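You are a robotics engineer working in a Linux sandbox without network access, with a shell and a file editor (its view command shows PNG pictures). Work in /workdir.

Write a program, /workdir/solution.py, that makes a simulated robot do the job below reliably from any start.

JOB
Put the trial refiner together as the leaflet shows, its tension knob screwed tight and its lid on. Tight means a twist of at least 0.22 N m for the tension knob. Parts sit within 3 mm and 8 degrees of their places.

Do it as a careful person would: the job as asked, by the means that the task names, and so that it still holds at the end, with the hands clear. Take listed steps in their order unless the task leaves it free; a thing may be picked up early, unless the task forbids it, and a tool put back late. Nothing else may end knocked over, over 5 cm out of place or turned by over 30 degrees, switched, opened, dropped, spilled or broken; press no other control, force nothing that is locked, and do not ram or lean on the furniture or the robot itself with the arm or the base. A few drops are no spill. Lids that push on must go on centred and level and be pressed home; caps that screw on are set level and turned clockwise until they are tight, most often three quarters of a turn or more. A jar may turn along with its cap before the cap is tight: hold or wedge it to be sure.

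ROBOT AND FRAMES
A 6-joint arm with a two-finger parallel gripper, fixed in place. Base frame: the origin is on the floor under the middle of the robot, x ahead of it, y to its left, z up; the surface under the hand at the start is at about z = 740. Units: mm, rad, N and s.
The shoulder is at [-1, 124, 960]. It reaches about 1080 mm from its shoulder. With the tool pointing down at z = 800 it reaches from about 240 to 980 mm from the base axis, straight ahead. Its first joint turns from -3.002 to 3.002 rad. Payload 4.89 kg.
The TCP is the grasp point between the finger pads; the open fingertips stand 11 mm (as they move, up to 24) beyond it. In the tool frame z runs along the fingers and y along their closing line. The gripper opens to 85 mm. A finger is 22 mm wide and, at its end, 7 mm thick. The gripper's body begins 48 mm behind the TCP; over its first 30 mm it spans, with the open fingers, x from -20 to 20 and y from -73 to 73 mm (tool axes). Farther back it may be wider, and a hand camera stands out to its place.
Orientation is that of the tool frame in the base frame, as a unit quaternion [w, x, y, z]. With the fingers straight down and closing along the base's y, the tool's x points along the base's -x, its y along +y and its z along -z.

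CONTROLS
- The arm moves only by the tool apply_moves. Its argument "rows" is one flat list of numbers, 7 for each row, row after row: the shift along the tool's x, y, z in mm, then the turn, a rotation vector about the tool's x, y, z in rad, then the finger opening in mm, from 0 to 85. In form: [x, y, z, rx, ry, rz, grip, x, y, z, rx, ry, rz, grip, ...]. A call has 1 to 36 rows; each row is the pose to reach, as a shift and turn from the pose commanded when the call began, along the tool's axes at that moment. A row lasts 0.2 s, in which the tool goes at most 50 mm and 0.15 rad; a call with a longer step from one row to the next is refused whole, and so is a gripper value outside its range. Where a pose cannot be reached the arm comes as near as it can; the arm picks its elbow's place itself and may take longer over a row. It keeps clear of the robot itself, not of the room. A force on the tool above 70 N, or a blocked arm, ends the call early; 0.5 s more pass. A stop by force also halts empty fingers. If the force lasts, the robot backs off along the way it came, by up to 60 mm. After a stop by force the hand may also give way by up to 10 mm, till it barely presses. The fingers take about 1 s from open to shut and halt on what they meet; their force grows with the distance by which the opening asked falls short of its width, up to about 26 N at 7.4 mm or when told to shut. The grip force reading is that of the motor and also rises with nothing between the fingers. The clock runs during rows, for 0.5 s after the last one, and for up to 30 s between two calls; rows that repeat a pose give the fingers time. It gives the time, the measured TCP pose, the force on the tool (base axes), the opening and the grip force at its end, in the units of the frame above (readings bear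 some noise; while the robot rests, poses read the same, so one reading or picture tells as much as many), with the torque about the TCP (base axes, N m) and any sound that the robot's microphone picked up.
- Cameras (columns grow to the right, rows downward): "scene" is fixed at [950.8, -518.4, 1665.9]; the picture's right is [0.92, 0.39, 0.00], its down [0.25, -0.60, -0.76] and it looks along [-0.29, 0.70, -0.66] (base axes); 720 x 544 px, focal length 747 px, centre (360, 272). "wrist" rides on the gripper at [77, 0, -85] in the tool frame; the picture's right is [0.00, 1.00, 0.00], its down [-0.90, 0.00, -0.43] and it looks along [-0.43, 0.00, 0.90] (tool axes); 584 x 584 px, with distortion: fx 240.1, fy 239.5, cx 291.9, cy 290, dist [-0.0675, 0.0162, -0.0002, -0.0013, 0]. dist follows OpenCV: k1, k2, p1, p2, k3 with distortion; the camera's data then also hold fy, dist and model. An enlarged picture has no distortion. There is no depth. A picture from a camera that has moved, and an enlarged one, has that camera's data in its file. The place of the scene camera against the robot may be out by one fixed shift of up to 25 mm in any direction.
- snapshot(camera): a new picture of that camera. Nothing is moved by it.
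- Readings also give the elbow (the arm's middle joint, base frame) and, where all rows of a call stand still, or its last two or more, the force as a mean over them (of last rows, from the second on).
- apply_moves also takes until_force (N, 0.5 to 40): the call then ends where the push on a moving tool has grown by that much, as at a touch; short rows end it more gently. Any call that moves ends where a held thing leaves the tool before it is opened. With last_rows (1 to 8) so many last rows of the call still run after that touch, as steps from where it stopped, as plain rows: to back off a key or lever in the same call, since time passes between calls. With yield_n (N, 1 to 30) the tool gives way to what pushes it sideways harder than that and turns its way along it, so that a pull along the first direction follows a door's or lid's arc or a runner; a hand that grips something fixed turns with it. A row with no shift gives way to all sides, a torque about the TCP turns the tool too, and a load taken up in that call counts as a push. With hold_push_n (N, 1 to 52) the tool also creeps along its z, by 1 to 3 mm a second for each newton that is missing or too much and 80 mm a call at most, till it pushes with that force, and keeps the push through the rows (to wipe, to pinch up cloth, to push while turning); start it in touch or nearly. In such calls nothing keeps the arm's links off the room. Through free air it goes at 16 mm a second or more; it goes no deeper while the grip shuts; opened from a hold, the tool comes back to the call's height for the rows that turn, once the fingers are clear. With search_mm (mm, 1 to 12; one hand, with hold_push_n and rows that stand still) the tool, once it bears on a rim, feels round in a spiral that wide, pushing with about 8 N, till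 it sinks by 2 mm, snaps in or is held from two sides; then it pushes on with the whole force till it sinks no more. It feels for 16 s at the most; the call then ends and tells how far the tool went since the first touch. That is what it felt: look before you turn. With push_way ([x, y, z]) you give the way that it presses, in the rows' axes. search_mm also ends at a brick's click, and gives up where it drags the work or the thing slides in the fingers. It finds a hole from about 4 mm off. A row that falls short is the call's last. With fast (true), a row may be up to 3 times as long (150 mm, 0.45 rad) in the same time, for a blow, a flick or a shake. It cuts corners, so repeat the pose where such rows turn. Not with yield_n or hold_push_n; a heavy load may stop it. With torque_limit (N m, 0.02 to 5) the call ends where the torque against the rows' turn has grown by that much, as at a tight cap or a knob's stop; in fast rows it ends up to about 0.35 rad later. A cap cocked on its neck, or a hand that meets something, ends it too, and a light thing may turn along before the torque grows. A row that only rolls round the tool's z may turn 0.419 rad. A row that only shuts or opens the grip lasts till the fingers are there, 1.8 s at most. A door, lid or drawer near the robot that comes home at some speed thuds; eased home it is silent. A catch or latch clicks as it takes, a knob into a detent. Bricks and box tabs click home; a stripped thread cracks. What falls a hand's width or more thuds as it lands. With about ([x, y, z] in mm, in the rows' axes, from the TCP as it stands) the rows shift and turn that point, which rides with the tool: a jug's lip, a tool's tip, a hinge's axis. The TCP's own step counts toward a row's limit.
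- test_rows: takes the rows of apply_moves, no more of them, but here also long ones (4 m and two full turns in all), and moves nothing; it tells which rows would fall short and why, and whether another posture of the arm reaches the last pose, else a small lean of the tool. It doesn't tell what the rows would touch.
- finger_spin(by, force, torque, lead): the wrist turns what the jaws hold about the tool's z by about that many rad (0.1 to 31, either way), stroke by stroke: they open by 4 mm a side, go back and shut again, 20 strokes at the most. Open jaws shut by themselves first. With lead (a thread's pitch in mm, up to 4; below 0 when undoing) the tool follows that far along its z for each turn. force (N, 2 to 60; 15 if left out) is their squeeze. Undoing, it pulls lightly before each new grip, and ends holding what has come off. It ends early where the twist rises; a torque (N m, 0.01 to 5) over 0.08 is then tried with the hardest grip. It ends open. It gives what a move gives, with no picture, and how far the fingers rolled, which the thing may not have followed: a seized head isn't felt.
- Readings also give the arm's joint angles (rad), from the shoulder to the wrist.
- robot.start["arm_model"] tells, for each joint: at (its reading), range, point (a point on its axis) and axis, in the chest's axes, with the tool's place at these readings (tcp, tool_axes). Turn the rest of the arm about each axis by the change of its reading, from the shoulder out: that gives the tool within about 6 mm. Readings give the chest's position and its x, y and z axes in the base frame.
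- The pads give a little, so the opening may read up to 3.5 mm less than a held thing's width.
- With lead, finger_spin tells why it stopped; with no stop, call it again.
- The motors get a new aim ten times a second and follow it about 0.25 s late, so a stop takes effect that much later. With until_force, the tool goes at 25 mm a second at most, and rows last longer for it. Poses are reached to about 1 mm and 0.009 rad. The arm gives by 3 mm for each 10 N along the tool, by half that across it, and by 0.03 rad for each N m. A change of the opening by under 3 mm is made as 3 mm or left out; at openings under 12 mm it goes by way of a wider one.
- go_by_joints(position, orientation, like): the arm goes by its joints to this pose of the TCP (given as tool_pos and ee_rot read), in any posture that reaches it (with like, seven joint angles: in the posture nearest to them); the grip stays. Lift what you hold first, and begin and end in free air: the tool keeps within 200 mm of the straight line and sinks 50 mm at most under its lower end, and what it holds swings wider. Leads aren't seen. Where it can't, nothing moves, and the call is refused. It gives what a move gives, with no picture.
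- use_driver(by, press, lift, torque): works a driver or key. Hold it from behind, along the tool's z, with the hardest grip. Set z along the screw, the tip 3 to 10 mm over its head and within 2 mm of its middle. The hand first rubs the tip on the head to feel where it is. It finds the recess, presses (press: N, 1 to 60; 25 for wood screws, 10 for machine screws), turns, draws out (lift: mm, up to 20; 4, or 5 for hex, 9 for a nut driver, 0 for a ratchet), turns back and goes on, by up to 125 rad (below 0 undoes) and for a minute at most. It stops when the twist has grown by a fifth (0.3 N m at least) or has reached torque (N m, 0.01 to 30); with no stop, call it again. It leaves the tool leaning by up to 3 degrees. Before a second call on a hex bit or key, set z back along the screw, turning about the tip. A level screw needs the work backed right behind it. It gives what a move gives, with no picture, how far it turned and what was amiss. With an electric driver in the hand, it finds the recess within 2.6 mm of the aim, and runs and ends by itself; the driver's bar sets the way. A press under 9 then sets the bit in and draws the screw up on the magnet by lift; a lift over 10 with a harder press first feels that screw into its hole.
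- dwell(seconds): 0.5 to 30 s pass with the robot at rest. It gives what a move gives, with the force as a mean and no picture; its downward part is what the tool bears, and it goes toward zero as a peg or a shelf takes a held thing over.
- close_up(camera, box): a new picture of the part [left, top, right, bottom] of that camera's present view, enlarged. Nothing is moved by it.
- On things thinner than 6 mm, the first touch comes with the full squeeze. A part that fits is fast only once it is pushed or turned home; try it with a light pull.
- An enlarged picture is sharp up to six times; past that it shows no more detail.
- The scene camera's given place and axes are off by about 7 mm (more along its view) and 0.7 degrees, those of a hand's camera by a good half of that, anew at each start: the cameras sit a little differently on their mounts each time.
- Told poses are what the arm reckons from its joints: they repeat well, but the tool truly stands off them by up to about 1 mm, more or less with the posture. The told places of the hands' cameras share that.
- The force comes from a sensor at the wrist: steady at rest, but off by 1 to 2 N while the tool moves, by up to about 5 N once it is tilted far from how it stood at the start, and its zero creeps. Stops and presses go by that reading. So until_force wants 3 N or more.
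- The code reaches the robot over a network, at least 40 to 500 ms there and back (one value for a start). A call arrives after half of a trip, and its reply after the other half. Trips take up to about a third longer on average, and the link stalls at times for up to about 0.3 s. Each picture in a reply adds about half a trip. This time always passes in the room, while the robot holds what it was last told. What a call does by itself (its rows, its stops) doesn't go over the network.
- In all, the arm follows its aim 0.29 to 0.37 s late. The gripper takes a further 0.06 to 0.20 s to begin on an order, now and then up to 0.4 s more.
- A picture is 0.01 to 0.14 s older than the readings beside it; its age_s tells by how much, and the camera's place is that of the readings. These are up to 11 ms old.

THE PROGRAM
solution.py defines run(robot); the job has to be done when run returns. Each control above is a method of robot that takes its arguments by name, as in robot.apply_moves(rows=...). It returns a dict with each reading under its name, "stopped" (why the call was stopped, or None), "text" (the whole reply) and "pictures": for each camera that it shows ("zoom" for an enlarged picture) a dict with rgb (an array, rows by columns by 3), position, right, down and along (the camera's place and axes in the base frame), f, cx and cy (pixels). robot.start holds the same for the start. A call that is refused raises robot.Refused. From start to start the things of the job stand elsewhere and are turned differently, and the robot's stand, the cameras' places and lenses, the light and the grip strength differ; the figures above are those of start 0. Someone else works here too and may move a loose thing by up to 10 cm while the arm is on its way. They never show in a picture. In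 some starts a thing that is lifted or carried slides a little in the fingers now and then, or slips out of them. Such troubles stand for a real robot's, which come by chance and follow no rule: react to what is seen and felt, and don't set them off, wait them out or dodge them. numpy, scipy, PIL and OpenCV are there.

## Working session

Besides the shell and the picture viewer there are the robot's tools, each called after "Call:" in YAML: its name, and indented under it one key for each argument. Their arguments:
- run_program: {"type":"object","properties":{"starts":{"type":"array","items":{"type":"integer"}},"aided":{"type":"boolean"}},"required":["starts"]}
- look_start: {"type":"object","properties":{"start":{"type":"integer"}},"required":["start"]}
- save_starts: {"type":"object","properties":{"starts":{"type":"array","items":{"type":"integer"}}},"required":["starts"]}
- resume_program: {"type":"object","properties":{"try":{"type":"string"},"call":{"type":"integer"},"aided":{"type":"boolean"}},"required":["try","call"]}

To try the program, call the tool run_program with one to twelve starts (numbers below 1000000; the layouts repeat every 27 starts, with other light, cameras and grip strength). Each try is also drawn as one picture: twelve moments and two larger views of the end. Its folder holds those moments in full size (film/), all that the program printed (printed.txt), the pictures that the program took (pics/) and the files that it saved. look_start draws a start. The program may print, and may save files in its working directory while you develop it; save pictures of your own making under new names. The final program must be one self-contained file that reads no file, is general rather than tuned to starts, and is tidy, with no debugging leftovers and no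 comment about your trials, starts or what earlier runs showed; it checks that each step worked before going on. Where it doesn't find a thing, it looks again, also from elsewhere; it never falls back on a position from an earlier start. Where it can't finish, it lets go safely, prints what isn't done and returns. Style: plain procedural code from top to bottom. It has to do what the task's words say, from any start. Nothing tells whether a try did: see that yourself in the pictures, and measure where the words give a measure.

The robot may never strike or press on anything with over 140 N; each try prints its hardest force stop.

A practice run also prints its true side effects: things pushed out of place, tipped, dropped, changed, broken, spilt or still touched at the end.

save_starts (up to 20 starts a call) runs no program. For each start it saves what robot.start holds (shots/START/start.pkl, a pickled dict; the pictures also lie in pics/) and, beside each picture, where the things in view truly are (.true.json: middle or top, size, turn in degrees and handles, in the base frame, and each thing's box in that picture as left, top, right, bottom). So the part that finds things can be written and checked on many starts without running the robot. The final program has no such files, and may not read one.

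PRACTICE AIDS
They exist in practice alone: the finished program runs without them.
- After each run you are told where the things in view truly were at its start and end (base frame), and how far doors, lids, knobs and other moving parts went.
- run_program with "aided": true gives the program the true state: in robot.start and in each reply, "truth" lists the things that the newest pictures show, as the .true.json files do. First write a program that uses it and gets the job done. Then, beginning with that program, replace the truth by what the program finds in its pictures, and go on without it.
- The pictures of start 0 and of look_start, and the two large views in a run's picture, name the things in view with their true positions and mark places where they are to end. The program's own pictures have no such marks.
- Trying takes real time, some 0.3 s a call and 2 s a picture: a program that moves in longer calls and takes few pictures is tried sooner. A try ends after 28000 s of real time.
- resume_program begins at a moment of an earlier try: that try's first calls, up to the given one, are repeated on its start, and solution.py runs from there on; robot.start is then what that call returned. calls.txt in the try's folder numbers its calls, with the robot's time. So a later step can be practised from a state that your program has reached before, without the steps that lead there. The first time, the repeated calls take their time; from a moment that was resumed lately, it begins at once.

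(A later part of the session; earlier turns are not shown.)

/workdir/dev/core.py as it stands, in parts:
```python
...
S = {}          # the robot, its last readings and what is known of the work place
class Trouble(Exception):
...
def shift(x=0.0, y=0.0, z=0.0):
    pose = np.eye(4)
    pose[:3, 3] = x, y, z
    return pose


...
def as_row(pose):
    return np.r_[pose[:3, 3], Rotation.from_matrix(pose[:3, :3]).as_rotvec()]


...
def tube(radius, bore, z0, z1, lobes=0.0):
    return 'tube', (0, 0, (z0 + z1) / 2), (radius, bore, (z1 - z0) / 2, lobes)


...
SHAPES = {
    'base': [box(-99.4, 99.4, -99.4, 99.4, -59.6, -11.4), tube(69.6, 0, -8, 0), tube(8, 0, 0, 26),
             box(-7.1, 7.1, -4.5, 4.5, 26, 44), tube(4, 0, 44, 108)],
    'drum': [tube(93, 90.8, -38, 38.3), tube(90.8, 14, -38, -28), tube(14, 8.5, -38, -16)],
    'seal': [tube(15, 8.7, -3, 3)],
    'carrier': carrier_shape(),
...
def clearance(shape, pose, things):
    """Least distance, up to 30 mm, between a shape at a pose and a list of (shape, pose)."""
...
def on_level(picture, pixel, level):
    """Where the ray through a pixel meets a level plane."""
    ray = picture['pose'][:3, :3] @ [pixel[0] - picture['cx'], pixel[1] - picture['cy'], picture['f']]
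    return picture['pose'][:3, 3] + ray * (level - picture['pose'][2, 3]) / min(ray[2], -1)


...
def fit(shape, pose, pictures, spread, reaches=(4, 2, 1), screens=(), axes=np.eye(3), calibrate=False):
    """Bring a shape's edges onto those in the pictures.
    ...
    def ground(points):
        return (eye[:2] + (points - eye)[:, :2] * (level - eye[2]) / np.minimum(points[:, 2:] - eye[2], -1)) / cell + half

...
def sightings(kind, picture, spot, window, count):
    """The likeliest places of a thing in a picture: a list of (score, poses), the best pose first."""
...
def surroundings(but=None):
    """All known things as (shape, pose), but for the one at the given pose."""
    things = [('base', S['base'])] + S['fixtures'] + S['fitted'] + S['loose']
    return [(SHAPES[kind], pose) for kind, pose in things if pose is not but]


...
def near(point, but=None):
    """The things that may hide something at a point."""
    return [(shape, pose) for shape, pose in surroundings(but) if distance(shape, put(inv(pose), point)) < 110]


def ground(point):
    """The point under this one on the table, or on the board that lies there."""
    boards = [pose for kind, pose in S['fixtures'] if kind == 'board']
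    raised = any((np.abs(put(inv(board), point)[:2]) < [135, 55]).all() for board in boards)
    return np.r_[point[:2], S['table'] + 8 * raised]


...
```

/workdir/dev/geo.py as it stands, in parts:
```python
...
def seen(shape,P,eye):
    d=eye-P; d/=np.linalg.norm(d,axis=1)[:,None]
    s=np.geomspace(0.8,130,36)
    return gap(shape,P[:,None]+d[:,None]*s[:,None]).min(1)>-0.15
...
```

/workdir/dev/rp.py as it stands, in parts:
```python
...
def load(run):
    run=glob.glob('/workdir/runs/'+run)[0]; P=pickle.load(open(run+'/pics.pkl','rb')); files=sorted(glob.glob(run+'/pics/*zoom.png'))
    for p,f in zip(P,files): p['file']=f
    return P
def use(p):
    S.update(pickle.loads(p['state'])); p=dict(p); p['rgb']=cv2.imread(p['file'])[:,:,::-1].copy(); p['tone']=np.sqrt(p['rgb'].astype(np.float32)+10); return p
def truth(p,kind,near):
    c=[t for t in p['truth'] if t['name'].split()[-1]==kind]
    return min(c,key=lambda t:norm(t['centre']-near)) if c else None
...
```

```bash
cd /workdir
python3 - <<'E'
import glob,re,numpy as np
print('in-hand outliers')
for f in sorted(glob.glob('/workdir/runs/028*/log.txt')):
    L=[re.sub(' +',' ',l.strip()) for l in open(f)]; kind=None; w=[]
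    for i,l in enumerate(L):
        m=re.search(r'(\w+) measured',l)
        if m: kind=m.group(1)
        m=re.search(r'in hand \[(.*?)\] \[(.*?)\] err \[(.*?)\] dyaw (\S+) tilt (\d+)/(\d+)',l)
        if m:
            d,r,e=[np.array(m.group(k).split(),float) for k in (1,2,3)]; dt=abs(int(m.group(5))-int(m.group(6)))
            if np.linalg.norm(e)>2.8 or (dt>3 and kind!='roller') or np.linalg.norm(d)>2 or abs(r).max()>2: print(' ',f[-11:-8],kind,l[l.index('in hand')+8:])
        if kind in('wiper','roller') and 'lowered' in l and float(l.split()[-1])>4: w.append(kind[0]+l.split()[-1]+('g' if 'guard' in L[i-1] else ''))
    print(f[-11:-8],' '.join(w))
E
cd dev && cat > t15.py <<'E'
from rp import *
import core
for run in sorted(glob.glob('/workdir/runs/028*')+glob.glob('/workdir/runs/023*')):
    A=load(run.split('/')[-1]); out=[]; seen=[]
    for a,b in zip(A,A[1:]):
        if a['label']!='measure' or b['label']!='measure' or b['n']-a['n']>5: continue
        st=pickle.loads(b['state'])
        if len(st['fitted']) not in (5,6): continue
        pics=[use(a),use(b)]; S.setdefault('disturbed',set()); aim=on_level(pics[1],np.array([292,292]),S['table']+6); t=truth(pics[1],'wiper',aim)
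        if t is None or norm(t['centre']-aim)>25 or any(norm(t['centre']-c)<3 for c in seen): continue
        c=np.array(t['centre']); seen.append(c); sg=sightings('wiper',pics[0],ground(c),20,1)
        if not sg: continue
        guess=min((p for k,p in S['loose'] if k=='wiper'),key=lambda p:norm(p[:3,3]-c)); scr=near(c,guess); R=[[],[]]; starts=[]
        for pose in sg[0][1]:
            if len(starts)<6 and all(norm(as_row(inv(o)@pose)[3:])>.3 for o in starts):
                starts.append(pose)
                for k,sp in enumerate(([4,4,.1,.004,.004,.1],[4,4,4,.15,.15,.1])): R[k].append(fit(SHAPES['wiper'],pose,pics,sp,(6,4,2.5,1.5,1),scr))
        lv,lo=[max(r,key=lambda x:x[1]) for r in R]
        room=clearance([tube(30,0,3,5)],shift(*ground(c)),surroundings(guess))
        out.append('t%d z%d room%.0f: %.2f/%.2f(%.0f)'%(t['tilt'],c[2],room,lv[1],lo[1],np.degrees(np.arccos(lo[0][2,2]))))
    print(run[-3:],' | '.join(out))
E
python3 t15.py
```

```text
in-hand outliers
  108 wiper [0. 0. 0.] [0. 0. 0.] err [0.5 0.9 1.3] dyaw 4 tilt 81/76
  108 wiper [2.1 0. 3. ] [-0.1 15.7 0.1] err [-1.7 2.6 0.9] dyaw -1 tilt 16/7
108 r10.4 r9.8 w30.3g
110 r8.6 r10.0 w24.4 w24.0
  112 roller [-0.6 0.3 5.6] [0. 1.4 0.6] err [-1.2 -1.7 0.8] dyaw -1 tilt 89/1
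  112 wiper [6.4 0.5 6.4] [-0.2 5.3 0.5] err [-0.4 -0.1 1.2] dyaw -0 tilt 5/5
112 r9.8 w15.8 w26.2
  116 drum [-2.4 0.9 1.6] [-1.3 -0.5 0. ] err [ 0. -0.4 0.8] dyaw -0 tilt 2/2
116 r10.1 r10.0 w30.0g w24.7
  117 drum [-0.5 1.6 7.7] [-1.9 0.2 -0. ] err [0.8 0.4 0.5] dyaw 0 tilt 2/2
  117 wiper [ 8.2 -0.1 -1.8] [-0.1 18.2 -0.3] err [-2.2 -7.2 3.2] dyaw 1 tilt 63/79
117 r9.9 r10.1 w4.4g w24.1 w25.8
121 r10.5 r9.3 w23.6 w23.9
122 r12.1 r9.6 w26.4 w23.6
123 r10.0 r10.6 w25.8 w23.5
  125 drum [-0. -0.2 0.1] [-0.1 0.3 0. ] err [ -0. -30.3 44.9] dyaw -0 tilt 1/20
125 
  127 wiper [0. 0. 0.] [0. 0. 0.] err [ 0.6 -1.2 1.3] dyaw 6 tilt 81/74
127 r9.6 r10.4 w23.8 w25.6
  128 drum [-1.5 0.8 1.1] [-1. -0.2 -0. ] err [ 0.1 -1.8 0.5] dyaw 0 tilt 1/1
  128 wiper [-0.6 0. 2.6] [-0.2 6. 0.4] err [ 1.4 -3.4 -2. ] dyaw 1 tilt 75/80
128 r9.9 r9.3 w16.0 w26.6
  131 wiper [-2.3 -0.2 1.4] [0.1 4.2 0.1] err [1.2 0.2 0.1] dyaw 2 tilt 4/3
131 r7.9 r10.0 w26.4 w25.4
107 t81 z746 room22: 0.51/0.60(81) | t93 z750 room30: 0.47/0.69(95)
t82 t81 z746 room20: 0.74/0.74(81) | t81 z746 room30: 0.68/0.70(80) | t81 z746 room30: 0.50/0.55(81)
t84 t81 z746 room18: 0.66/0.63(80) | t81 z746 room30: 0.59/0.66(80)
t86 t93 z749 room-4: 0.43/0.74(96) | t81 z746 room30: 0.62/0.68(80)
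t88 t81 z746 room16: 0.72/0.73(84) | t81 z746 room30: 0.66/0.78(80)
t93 t81 z754 room-4: 0.45/0.76(83) | t81 z754 room-2: 0.58/0.65(80) | t81 z746 room30: 0.68/0.70(80)
108 t81 z746 room30: 0.66/0.69(86) | t81 z746 room30: 0.53/0.63(77)
110 t81 z746 room30: 0.65/0.61(83) | t81 z746 room30: 0.65/0.69(82) | t81 z746 room30: 0.68/0.75(82)
112 t81 z754 room3: 0.57/0.59(81) | t81 z746 room16: 0.63/0.62(81) | t81 z746 room30: 0.62/0.62(82)
116 t81 z746 room23: 0.75/0.76(82) | t72 z752 room-4: 0.41/0.56(72)
117 t81 z746 room13: 0.50/0.54(81) | t81 z746 room30: 0.76/0.74(80) | t81 z746 room30: 0.69/0.69(81) | t81 z746 room10: 0.70/0.70(80)
121 t81 z754 room1: 0.73/0.72(84) | t81 z746 room30: 0.67/0.72(82)
122 t81 z746 room23: 0.62/0.62(81) | t81 z746 room30: 0.70/0.71(80)
123 t81 z746 room22: 0.70/0.68(81) | t81 z746 room26: 0.53/0.57(78)
125 
127 t81 z746 room8: 0.70/0.74(83) | t81 z746 room30: 0.62/0.69(81) | t95 z749 room-4: 0.58/0.72(99)
128 t80 z753 room-2: 0.57/0.64(79) | t81 z746 room30: 0.67/0.72(83) | t90 z747 room30: 0.54/0.66(92) | t81 z746 room30: 0.70/0.68(80)
131 t94 z750 room-4: 0.57/0.72(94) | t81 z746 room30: 0.75/0.75(79) | t81 z746 room30: 0.63/0.61(80)
```

```bash
cd /workdir; ls; ls dev
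```

```text
dev
pics
runs
shots
solution.py
start0
tab.py
build.sh
cal.pkl
core.py
data.py
e1.py
e10.py
e11.py
e12.py
e13.py
e14.py
e15.py
e16.py
e2.py
e3.py
e4.py
e5.py
e6.py
e7.py
e8.py
e9.py
fin.py
geo.py
gview.py
hook.py
lay.py
lib0.py
lib1.py
lib2.py
meas.py
meas2.py
mk.sh
mkres.py
mont.py
p1_geometry.py
p2_motion.py
p3a_fit.py
p3b_find.py
p3c_place.py
p4_plan.py
p5_old.py
p5_task.py
rp.py
sm.py
t1.py
t10.py
t11.py
t12.py
t13.py
t14.py
t15.py
t2.py
t3.py
t4.py
t5.py
t6.py
t7.py
t8.py
t9.py
```

```bash
cd /workdir; cat dev/p5_task.py
```

```text
# ---------------------------------------------------------------- going about and looking

def has_slipped():
    return S['held'] is not None and S['width'] < min(S['held']['reading'], S['held']['width']) - 2


def go(goal, **options):
    """Move through free air; anything that ends the move early is trouble."""
    stopped = move(goal, **options)
    if has_slipped():
        raise Trouble('it has slipped out of the fingers')
    if stopped:
        raise Trouble(stopped)


def is_free(tool, things, floor):
    """Whether the hand and what it holds keep well clear of the things, and floor mm over the table."""
    bodies = [(hand_shape(round(S['width'])), tool)]
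    if S['held']:
        bodies.append((SHAPES[S['held']['kind']], tool @ S['held']['held']))
    return wrist_clearance(tool, things) > 10 and all(
        put(pose, outline(shape))[:, 2].min() > S['table'] + floor and clearance(shape, pose, things) > 11
        for shape, pose in bodies)


def travel(goal):
    """Go up, across at the lowest free height, and down to a pose."""
    start, things = S['aim'], surroundings()
    way = norm((goal - start)[:2, 3])
    swing = abs(roll_of(goal) - roll_of(start)) + angle(start[:3, 2], goal[:3, 2])
    shares = np.linspace(0, 1, int(way / 18 + swing / 0.18) + 2)
    shares = shares[np.argsort(np.arange(len(shares)) * 0.618 % 1)]
    for height in np.arange(min(start[2, 3], goal[2, 3]), S['table'] + 450, 15):
        up, over = (within_reach(shift(z=max(0, height - pose[2, 3])) @ pose) for pose in (start, goal))
        if all(is_free(between(up, over, share), things, 70 if way > 80 else 25) for share in shares):
            break
    for pose in (up, over):
        if norm(pose - S['aim']) > 0.01 and norm(pose - goal) > 0.01:
            go(pose, pace=30 if S['held'] else 45)
    go(goal, pace=25 if S['held'] else 35, rest=2)


def look(point, span):
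    """An enlarged picture, from where the hand camera is, of what lies within span mm of a point."""
    lens = S['robot'].start['pictures']['wrist']
    x, y, z = put(inv(S['tool'] @ CAMERA), point)
    scale = lens['f'] / z * (1 + lens['dist'][0] * min(1.5, (x * x + y * y) / z ** 2))
    half = np.clip(scale * span, 49, 200)
    u, v = np.clip([lens['cx'] + scale * x, lens['cy'] + scale * y], half, 583 - half)
    reply = S['robot'].close_up(camera='wrist', box=[int(u - half), int(v - half), int(u + half), int(v + half)])
    picture = adopt(reply['pictures']['zoom'])
    tool = picture['pose'] @ inv(CAMERA)
    S['offset'] = S['offset'] + 0.3 * (tool - S['tool'])[:3, 3]
    S['tool'] = tool
    return dict(picture, pose=picture['pose'] @ S['mount'], wood=S['wood'], hand=[(hand_shape(S['width'])[5:], tool)])


def view(point, height, roll, span):
    """Point the open hand at a point, from about this far and as steeply as the arm can, and look at it."""
    things = surroundings()
    for back in range(height, 520, 25):
        along = DOWN[:3, 2]
        for _ in range(60):
            along = unit(along - 0.03 * way_into_reach(point - back * along, along))
        tool = within_reach(rolled(point - back * along, along, roll))
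        if is_free(tool, things, 40):
            travel(tool)
            if S['grip'] < 85:
                set_grip(85)
            return look(point, span)
    raise Trouble('a place cannot be looked at')


def close_views(kind, pose):
    size = radius(SHAPES[kind])
    return [view(pose[:3, 3], 130 if size > 60 else 100, roll, size + 25) for roll in (-1.0, 1.0)]


def near(point, but=None):
    """The things that may hide something at a point."""
    return [(shape, pose) for shape, pose in surroundings(but) if distance(shape, put(inv(pose), point)) < 110]


def ground(point):
    """The point under this one on the table, or on the board that lies there."""
    boards = [pose for kind, pose in S['fixtures'] if kind == 'board']
    raised = any((np.abs(put(inv(board), point)[:2]) < [135, 55]).all() for board in boards)
    return np.r_[point[:2], S['table'] + 8 * raised]


# ---------------------------------------------------------------- finding the base and the parts

def sight_base():
    """A rough pose of the base, seen from over the red patches that the cameras show."""
    home = S['aim']
    for swing in (0, 0.5, -0.5):
        go(shift(*SHOULDER) @ turn(z=swing) @ shift(*-SHOULDER) @ shift(z=max(0, S['table'] + 350 - home[2, 3])) @ home)
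        scene = dict(adopt(S['robot'].snapshot(camera='scene')['pictures']['scene']), wood=WOOD)
        for patch in red_patches(scene) or red_patches(look(put(S['tool'], [0, 0, 300]), 500)):
            picture = view(patch, 340, 0, 260)
            picture['wood'] = S['wood'] = wood_near(picture, ground(patch))
            for score, poses in sightings('base', picture, ground(patch), 150, 1):
                if score > 0.3:
                    return poses[0], picture
    raise Trouble('the base was not found')


def measure_base():
    """Measure the base from all round, which also tells how the hand camera sits on its mount."""
    S['base'], first = sight_base()
    centre = S['base'][:3, 3]
    front = heading(S['base'][:, 0])
    front += QUARTER * np.round((heading(centre - SHOULDER) - front) / QUARTER)
    pictures = [first]
    for way, lean, height in ((-2.1, 0, 190), (-QUARTER, 0.45, 230), (0, 0.5, 230), (0, 0, 170), (QUARTER, 0.45, 230), (2.1, 0, 190)):
        travel(within_reach(shift(*centre) @ turn(z=front + way) @ turn(y=-lean) @ DOWN @ shift(z=-height)))
        pictures.append(look(centre, 165))
    base, support = fit(SHAPES['base'], S['base'], pictures, [20, 20, 3, 0.003, 0.003, 0.1],
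                        (12, 8, 5, 3, 2, 1, 1), calibrate=True)
    if support < 0.4:
        raise Trouble('the base could not be measured')
    base = shift(*base[:3, 3]) @ turn(z=heading(base[:, 0]))
    S['base'] = max(base, base @ turn(z=QUARTER), key=lambda pose: vent_contrast(pose, pictures))
    S['table'] = base[2, 3] - 70


def is_taken(kind, pose, but=None):
    """Whether a sighting falls on something that is known to be another thing."""
    point = pose[:3, 3]
    return distance(SHAPES['base'], put(inv(S['base']), point)) < 0 or any(
        norm((place - pose)[:2, 3]) < (0.75 * radius(SHAPES[other]) if (kind, other) != ('collar', 'wiper') else 0)
        for other, place in S['loose'] if place is not but)


def survey(roll=0.0):
    """Look over the table round the base, and note where the leaflet, the board and the loose parts are."""
    frame = shift(*S['base'][:2, 3], S['table']) @ turn(z=heading(S['base'][:, 3]))
    places = [(-120, y) for y in (-450, -150, 150, 450)] + [(170, y) for y in (450, 150, -150, -450)]
    pictures = [view(put(frame, [x, y, 0]), 400, roll, 270) for x, y in places]
    middles = [on_level(picture, np.array(picture['rgb'].shape[:2]) / 2, S['table']) for picture in pictures]
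    if not S['fixtures']:
        S['fixtures'] = [('leaflet', leaflet_in(pictures[4:])[1])]
    S['loose'] = []
    for kind in list(LOOKS)[1:]:
        known = [other for other, _ in S['fitted'] + S['fixtures']]
        wanted = (ORDER + ['board']).count(kind) - known.count(kind)
        found = [(score - 0.15 * sum(other == kind and norm((place - poses[0])[:2, 3]) < 15 for other, place in S['doubts']), poses[0])
                 for picture, middle in zip(pictures, middles) if wanted
                 for score, poses in sightings(kind, picture, middle, 330, 3)]
        for score, pose in sorted(found, key=lambda sighting: -sighting[0]):
            if wanted and score > 0.35 and not is_taken(kind, pose):
                wanted -= 1
                S['loose'].append((kind, pose))
        if kind == 'board' and S['loose']:
            S['fixtures'].append(('board', measure_board(S['loose'].pop()[1])))


def measure_board(pose):
    picture = view(pose[:3, 3], 300, 0, 230)
    for _, poses in sightings('board', picture, ground(pose[:3, 3]), 120, 1):
        pose = settle('board', poses, [picture], ())[1]
    return pose


def crossing(first, a, second, b):
    """The point on one picture's ray through a that comes nearest to another picture's ray through b."""
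    rays = np.c_[a - first['pose'][:3, 3], second['pose'][:3, 3] - b]
    length = np.linalg.lstsq(rays, (second['pose'] - first['pose'])[:3, 3], rcond=None)[0][0]
    return first['pose'][:3, 3] + length * rays[:, 0]


def refresh_neighbours(picture, but):
    """Bring the small things round a part up to date from a picture of it."""
    for k, (kind, pose) in enumerate(S['loose']):
        if pose is not but and radius(SHAPES[kind]) < 60 and norm((pose - but)[:2, 3]) < 110:
            for score, poses in sightings(kind, picture, ground(pose[:3, 3]), 20, 1):
                if score > 0.5:
                    S['loose'][k] = kind, settle(kind, poses, [picture], ())[1]


def measure(kind, guess):
    """Find a part near its last known pose, from two sides. Returns its pose, the pictures and the fit's support."""
    size = radius(SHAPES[kind])
    for roll, other in ((0, 2.1), (-2.1, 0), (2.1, -2.1)):
        first = view(guess[:3, 3], 240 if size > 60 else 170, roll, 190 if size > 60 else 130)
        seen = [(score, poses) for score, poses in sightings(kind, first, ground(guess[:3, 3]), 115, 3)
                if score > 0.3 and not is_taken(kind, poses[0], guess)]
        if not seen:
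            continue
        score, poses = max(seen, key=lambda sighting: sighting[0] - norm((sighting[1][0] - guess)[:2, 3]) / 600)
        place = poses[0][:3, 3]
        refresh_neighbours(first, guess)
        second = view(place, 130 if size > 60 else 100, other, size + 35)
        raised = []
        for _, again in sightings(kind, second, ground(place), 20, 1) if kind in ('wiper', 'roller') else ():
            middle = crossing(first, place, second, again[0][:3, 3])
            raised = [shift(*middle - pose[:3, 3]) @ pose for pose in again] if norm(middle - place) < 25 else []
        support, pose = max((settle(kind, starts, [first, second], near(place, guess)) for starts in (poses, raised) if starts),
                            key=lambda result: result[0])
        if score + support > 1.0:
            return pose, [first, second], support
    return None


def measure_on_refiner(kind, guess, least=0.5):
    """Like measure, for a part that should be at a pose on the refiner or higher; least is the support needed."""
    pictures, screens = close_views(kind, guess), near(guess[:3, 3], guess)
    pose, support = max((fit(SHAPES[kind], shift(z=up) @ guess @ turn(z=yaw), pictures, [2, 2, 3, 0.05, 0.05, 0.04], (3, 2, 1), screens)
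                         for up in (0, 6, 12, 18) for yaw in ((0, 0.35, 0.7) if kind == 'knob' else (0,))),
                        key=lambda result: result[1] - 0.01 * abs((result[0] - guess)[2, 3]))
    return (pose, pictures, support) if support > least else None


def is_over_refiner(pose):
    return (np.abs((inv(S['base']) @ pose)[:2, 3]) < 100).all()


def find(kind):
    """Measure the nearest loose part of a kind; look the table over again if it is not where it was."""
    for roll in (None, 0.0, 1.2, -1.2):
        if roll is not None:
            survey(roll)
        for k in sorted(range(len(S['loose'])), key=lambda k: norm((S['loose'][k][1] - S['tool'])[:2, 3])):
            other, guess = S['loose'][k]
            if other == kind:
                found = measure_on_refiner(kind, guess) if is_over_refiner(guess) else measure(kind, guess)
                if found:
                    S['loose'][k] = kind, found[0]
                    return found
                S['doubts'].append((kind, guess))
    return None


# ---------------------------------------------------------------- handling a part

def grasp(job, pose, pictures, support):
    """Take hold of a part as planned, after a last look whether it is still there."""
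    kind, shape = job['kind'], SHAPES[job['kind']]
    set_grip(job['opening'])
    travel(job['take'] @ shift(z=-40))
    last, screens = look(pose[:3, 3], radius(shape) + 20), near(pose[:3, 3], pose)
    seen, still = fit(shape, pose, [last], [3, 3, 0.3, 0.004, 0.004, 0.05], (3, 2, 1), screens)
    aside = norm(np.cross((seen - pose)[:3, 3], unit((pose - last['pose'])[:3, 3])))
    if still < 0.5 * support or aside > 2.5:
        raise Trouble('it is not where it was measured')
    better = fit(shape, pose, pictures + [last], [1, 1, 0.5, 0.01, 0.01, 0.02], (1.5, 1), screens)[0]
    take = better @ inv(pose) @ job['take']
    S['failed'].append(take)
    if move(take, pace=5, rest=1, until_force=5) and norm((S['tool'] - take)[:3, 3]) > 2.5:
        raise Trouble('the fingers met something on the way to it')
    set_grip(job['width'] - 5 if kind == 'seal' else 0)
    if not -3.5 < S['width'] - job['width'] < 2.5:
        raise Trouble(f"it is not in the fingers, which read {S['width']} mm")
    S['failed'].pop()
    S['loose'] = [thing for thing in S['loose'] if thing[1] is not pose]
    held = shift(*put(inv(S['tool']), take[:3, 3]) * [1, 0, 1]) @ job['held']
    S['held'] = dict(kind=kind, width=job['width'], held=held, reading=S['width'], home=pose)
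    if kind in ('drum', 'carrier'):
        S['spots'].append(ground(pose[:3, 3]))


def regauge():
    """Look whether the held part has slid or turned in the fingers, and note where it is if so."""
    kind, held = S['held']['kind'], S['held']['held']
    pictures = [look((S['tool'] @ held)[:3, 3], radius(SHAPES[kind]) + 15)]
    tool, axes = S['tool'], S['tool'][:3, :3]
    firm, support = fit(SHAPES[kind], tool @ held, pictures, [0.7, 0.5, 0.7, 0.01, 0.02, 0.01], (1.5, 1, 0.7), axes=axes)
    if kind == 'drum':
        held, spread, tips = inv(tool) @ firm, [3, 3, 5, 0.05, 0.05, 0.02], [turn(x=tip) for tip in (0, 0.07, -0.07)]
    else:
        spread, tips = [2, 0.3, 5, 0.02, 0.2, 0.02], [turn(y=tip) for tip in (0, 0.25, -0.25)]
    slid, better = max((fit(SHAPES[kind], shift(z=-down) @ tool @ tip @ held, pictures, spread, (8, 5, 3, 2, 1, 0.7), axes=axes)
                        for down in (0, 6) for tip in tips), key=lambda result: result[1])
    S['held']['held'] = inv(tool) @ slid if better > support + 0.2 else held


def follow_carrier(pictures):
    """Measure the carrier anew, which has some play on the spindle. Returns the move that it has made."""
    k = [kind for kind, _ in S['fitted']].index('carrier')
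    carrier = S['fitted'][k][1]
    screens = near(carrier[:3, 3], carrier)
    if S['held']:
        screens.append((SHAPES[S['held']['kind']], S['tool'] @ S['held']['held']))
    seen, support = max((fit(SHAPES['carrier'], carrier @ turn(z=yaw), pictures, [0.4, 0.4, 0.3, 0.02, 0.01, 0.05],
                             (3, 2, 1, 0.7), screens, carrier[:3, :3]) for yaw in (0, 0.05, -0.05)), key=lambda result: result[1])
    if support > 0.4:
        S['fitted'][k] = 'carrier', shift(*seen[:2, 3], carrier[2, 3]) @ turn(z=heading(seen[:, 0]))
    return S['fitted'][k][1] @ inv(carrier)


def height_over(goal):
    return (S['tool'] @ S['held']['held'] - goal)[2, 3]


def push(force, rows=8, **options):
    """Press straight down."""
    return send([S['aim']] * rows, hold_push_n=force, push_way=[float(v) for v in -S['aim'][2, :3]], **options)


def lower(goal, entry, drop, seating=False):
    """Bring the held part over a goal and feel it down, to where it is home or may be let go."""
    kind = S['held']['kind']
    enough = drop + 5
    for _ in range(3):
        travel(shift(z=entry + 14) @ goal @ inv(S['held']['held']))
        regauge()
        if seating and kind in ('roller', 'wiper', 'block'):
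            goal = follow_carrier([look(goal[:3, 3], 85)]) @ goal
        tool, things = goal @ inv(S['held']['held']), surroundings()
        lowest = next((h for h in range(0, drop, 2) if room_for(shift(z=h) @ tool, S['held']['width'] + 6, things) > 1.2), drop)
        go(shift(z=entry + 5) @ tool, pace=5, rest=1)
        move(shift(z=lowest if lowest > 4 else -2) @ tool, pace=2.5, until_force=4)
        for _ in range(3 if seating and kind not in ('roller', 'wiper') else 0):
            if height_over(goal) > enough and not has_slipped():
                push(6, search_mm=3)
        if has_slipped():
            raise Trouble('it has slipped out of the fingers')
        if height_over(goal) < enough:
            return
        go(shift(z=entry + 14 - height_over(goal)) @ S['aim'], pace=8)
    raise Trouble('it does not go down into its place')


def let_go(lift):
    opening = max(16, S['held']['width'] + 6)
    S['held'] = None
    set_grip(opening)
    go(within_reach(shift(z=lift) @ S['aim']), pace=10)


def recover():
    """Get the hand empty and clear, putting back what it holds. Returns whether a part was left on the refiner."""
    held = S['held']
    if held and not has_slipped():
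        try:
            lower(held['home'], 10, 1)
        except Trouble:
            if not has_slipped():
                move(shift(z=S['table'] - S['aim'][2, 3]) @ S['aim'], pace=8, until_force=4)
    left = S['tool'] @ held['held'] if held else None
    S['held'] = None
    set_grip(S['width'] + 10)
    move(within_reach(S['aim'] @ shift(z=-50)), pace=10)
    if held and not is_over_refiner(left):
        S['loose'].append((held['kind'], shift(*ground(left[:3, 3]))))
    return bool(held) and is_over_refiner(left)


# ---------------------------------------------------------------- putting the refiner together

ORDER = ['drum', 'seal', 'carrier', 'roller', 'roller', 'wiper', 'wiper', 'block', 'spring', 'collar', 'knob', 'lid']
TIGHT = 0.33        # N m: the 0.22 asked for, with a margin for what rubs under the knob
THREAD = 1.25       # mm for each turn of the knob


def fitted(kind):
    return [pose for other, pose in S['fitted'] if other == kind]


def seat_of(kind):
    """Where the next part of a kind belongs."""
    frame = S['base']
    if kind in ('roller', 'wiper', 'block'):
        frame = fitted('carrier')[0] @ shift(z=-SEATS['carrier'][0])
    side = -1 if fitted(kind) else 1
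    return (frame @ shift(45 * side * (kind == 'roller'), 59.3 * side * (kind == 'wiper'), SEATS[kind][0])
            @ turn(y=QUARTER * (kind == 'roller')))


def handiest(tools):
    """Of these tool poses and their half turns, the one that needs the least roll of the wrist."""
    tools = [tool @ half for tool in tools for half in (np.eye(4), turn(z=np.pi))]
    return min(tools, key=lambda tool: abs(roll_of(tool)) - 10 * reachable(tool))


def press(kind):
    """Press a part down into its seat, with a finger on each side of its middle."""
    seat = seat_of(kind)
    top = put(seat, outline(SHAPES[kind]))[:, 2].max()
    tool = handiest([shift(*seat[:2, 3], top + fingertip(13)) @ turn(z=heading(seat[:, 1]) - QUARTER) @ DOWN])
    above = shift(z=S['base'][2, 3] + 122 - top) @ tool
    set_grip(13)
    travel(above)
    move(shift(z=-1) @ tool, pace=5, until_force=5)
    for force in (18, 35) if kind == 'carrier' else (10,):
        push(force, 10)
        if (S['tool'] - tool)[2, 3] < 1.5:
            break
    go(above, pace=12)


def spin(turns):
    """Turn the knob stroke by stroke. Returns why that stopped early, or None."""
    reply = read(S['robot'].finger_spin(by=2 * np.pi * turns, force=15, torque=0.28, lead=float(np.sign(turns) * THREAD)))
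    S['aim'], S['grip'] = S['tool'], float(S['width'])
    return reply['stopped']


def twist_home():
    """Turn the knob on in small steps with the hardest grip. Returns the twist that it then bears at rest."""
    go(S['aim'] @ turn(z=-np.pi / 3 * np.ceil(max(0, roll_of(S['aim'])) * 3 / np.pi)), rest=3)
    idle, twist = S['reply']['torque'][2], 0.0
    set_grip(0)
    for _ in range(36):
        send([S['aim'] @ turn(z=0.05)] * 2)
        twist = S['reply']['torque'][2] - idle
        if twist > TIGHT:
            break
    set_grip(48)
    return twist


def tighten():
    """Screw down the knob that the fingers hold on the spindle; one that jammed high is turned back first."""
    S['held'] = None
    if S['twist'] > TIGHT:
        spin(-1.5)
        set_grip(0)
    S['twist'] = 0.0
    push(8)
    for _ in range(6):
        if spin(2):
            S['twist'] = twist_home()
        if S['twist'] > TIGHT:
            break
    go(shift(z=40) @ S['aim'], pace=10)


def square_carrier():
    """The knob drags the carrier round within its play; push it back by a rail until it is square with the base."""
    square = S['base'] @ shift(z=SEATS['carrier'][0])
    side, further = 0, 2.5
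    for _ in range(4):
        follow_carrier(close_views('carrier', square))
        askew = heading((inv(square) @ fitted('carrier')[0])[:, 0])
        if abs(askew) < 0.015:
            return
        side, further = np.sign(askew), np.clip(further + 58 * askew * side, 0, 5)
        tool = handiest([square @ same @ shift(47 * side, 46, 4 + fingertip(0)) @ DOWN for same in symmetries('carrier')])
        outward = square[:3, 1] * np.sign(square[:3, 1] @ (tool - square)[:3, 3])
        beside = shift(*outward * (58 * abs(askew) + 2.5)) @ tool
        set_grip(0)
        travel(shift(z=50) @ beside)
        if not move(beside, pace=4, rest=1, until_force=4):
            move(shift(*-outward * further) @ tool, pace=1.5, rest=2, until_force=15)
            go(beside, pace=3)
        go(shift(z=50) @ beside, pace=10)
    print('The carrier may stand a little askew.')


def bring(kind, pose, pictures, support):
    """Take a part to its seat or, if no grip serves for that, to a better spot. Returns whether it went to its seat."""
    job = plan_move(kind, pose, seat_of(kind))
    if not job:
        raise Trouble('there is no way to take it')
    grasp(job, pose, pictures, support)
    if kind != 'knob' or norm((pose - S['base'])[:2, 3]) > 4:
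        go(within_reach(shift(z=25) @ S['aim']), pace=5)
        if not job['seats']:
            lower(job['goal'], 10, 1)
            let_go(30)
            S['loose'].append((kind, job['goal']))
            return False
        lower(job['goal'], *SEATS[kind][1:], seating=True)
    if kind == 'knob':
        tighten()
        return True
    if kind == 'lid':
        push(15)
    let_go(SEATS[kind][1])
    if kind == 'carrier':
        press(kind)
    return True


def is_seated(kind, least):
    """Look whether a part sits in its seat, pressing it down if it stands high; note it as fitted or as loose."""
    seat = shift(z=-8 * (kind == 'knob')) @ seat_of(kind)
    for pressed in (kind in ('drum', 'seal', 'knob', 'lid'), True):
        found = measure_on_refiner(kind, seat, least)
        if not found:
            return False
        pose = found[0]
        centred = norm((pose - seat)[:2, 3]) < 4
        down = (pose - seat)[2, 3] < (8 if kind == 'seal' else 4.5) and angle(pose[:3, 2], seat[:3, 2]) < 0.14
        if centred and down and (kind != 'knob' or S['twist'] > TIGHT):
            S['fitted'].append((kind, seat))
            return True
        if pressed or not centred:
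            break
        press(kind)
    S['loose'].append((kind, pose))
    return False


def fit_part(kind):
    """Get a part into its seat, in several goes if need be."""
    for _ in range(10):
        try:
            found = find(kind)
            if not found:
                break
            if bring(kind, *found) and is_seated(kind, 0.35):
                return
        except (Trouble, S['robot'].Refused) as trouble:
            print(f'The {kind}: {trouble}.')
            S['disturbed'].add(kind)
            if recover() and is_seated(kind, 0.6):
                return
    raise Trouble(f'the {kind} could not be found or fitted')


def run(robot):
    S.update(robot=robot, grip=85.0, held=None, table=740.0, wood=WOOD, mount=np.eye(4), base=shift(z=-1000), twist=0.0,
             fixtures=[], fitted=[], loose=[], spots=[], doubts=[], failed=[], disturbed=set())
    S['aim'] = adopt(robot.start['pictures']['wrist'])['pose'] @ inv(CAMERA)
    S['offset'] = S['aim'][:3, 3] - robot.start['tool_pos']
    read(robot.start)
    try:
        measure_base()
        survey()
        for kind in ORDER:
            fit_part(kind)
            if kind == 'knob':
                square_carrier()
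        print(f"The refiner is put together; its knob bore a twist of {S['twist']:.2f} N m.")
    except (Trouble, robot.Refused) as trouble:
        print(f"Not done: {', '.join(ORDER[len(S['fitted']):])}; {trouble}.")
        recover()
```

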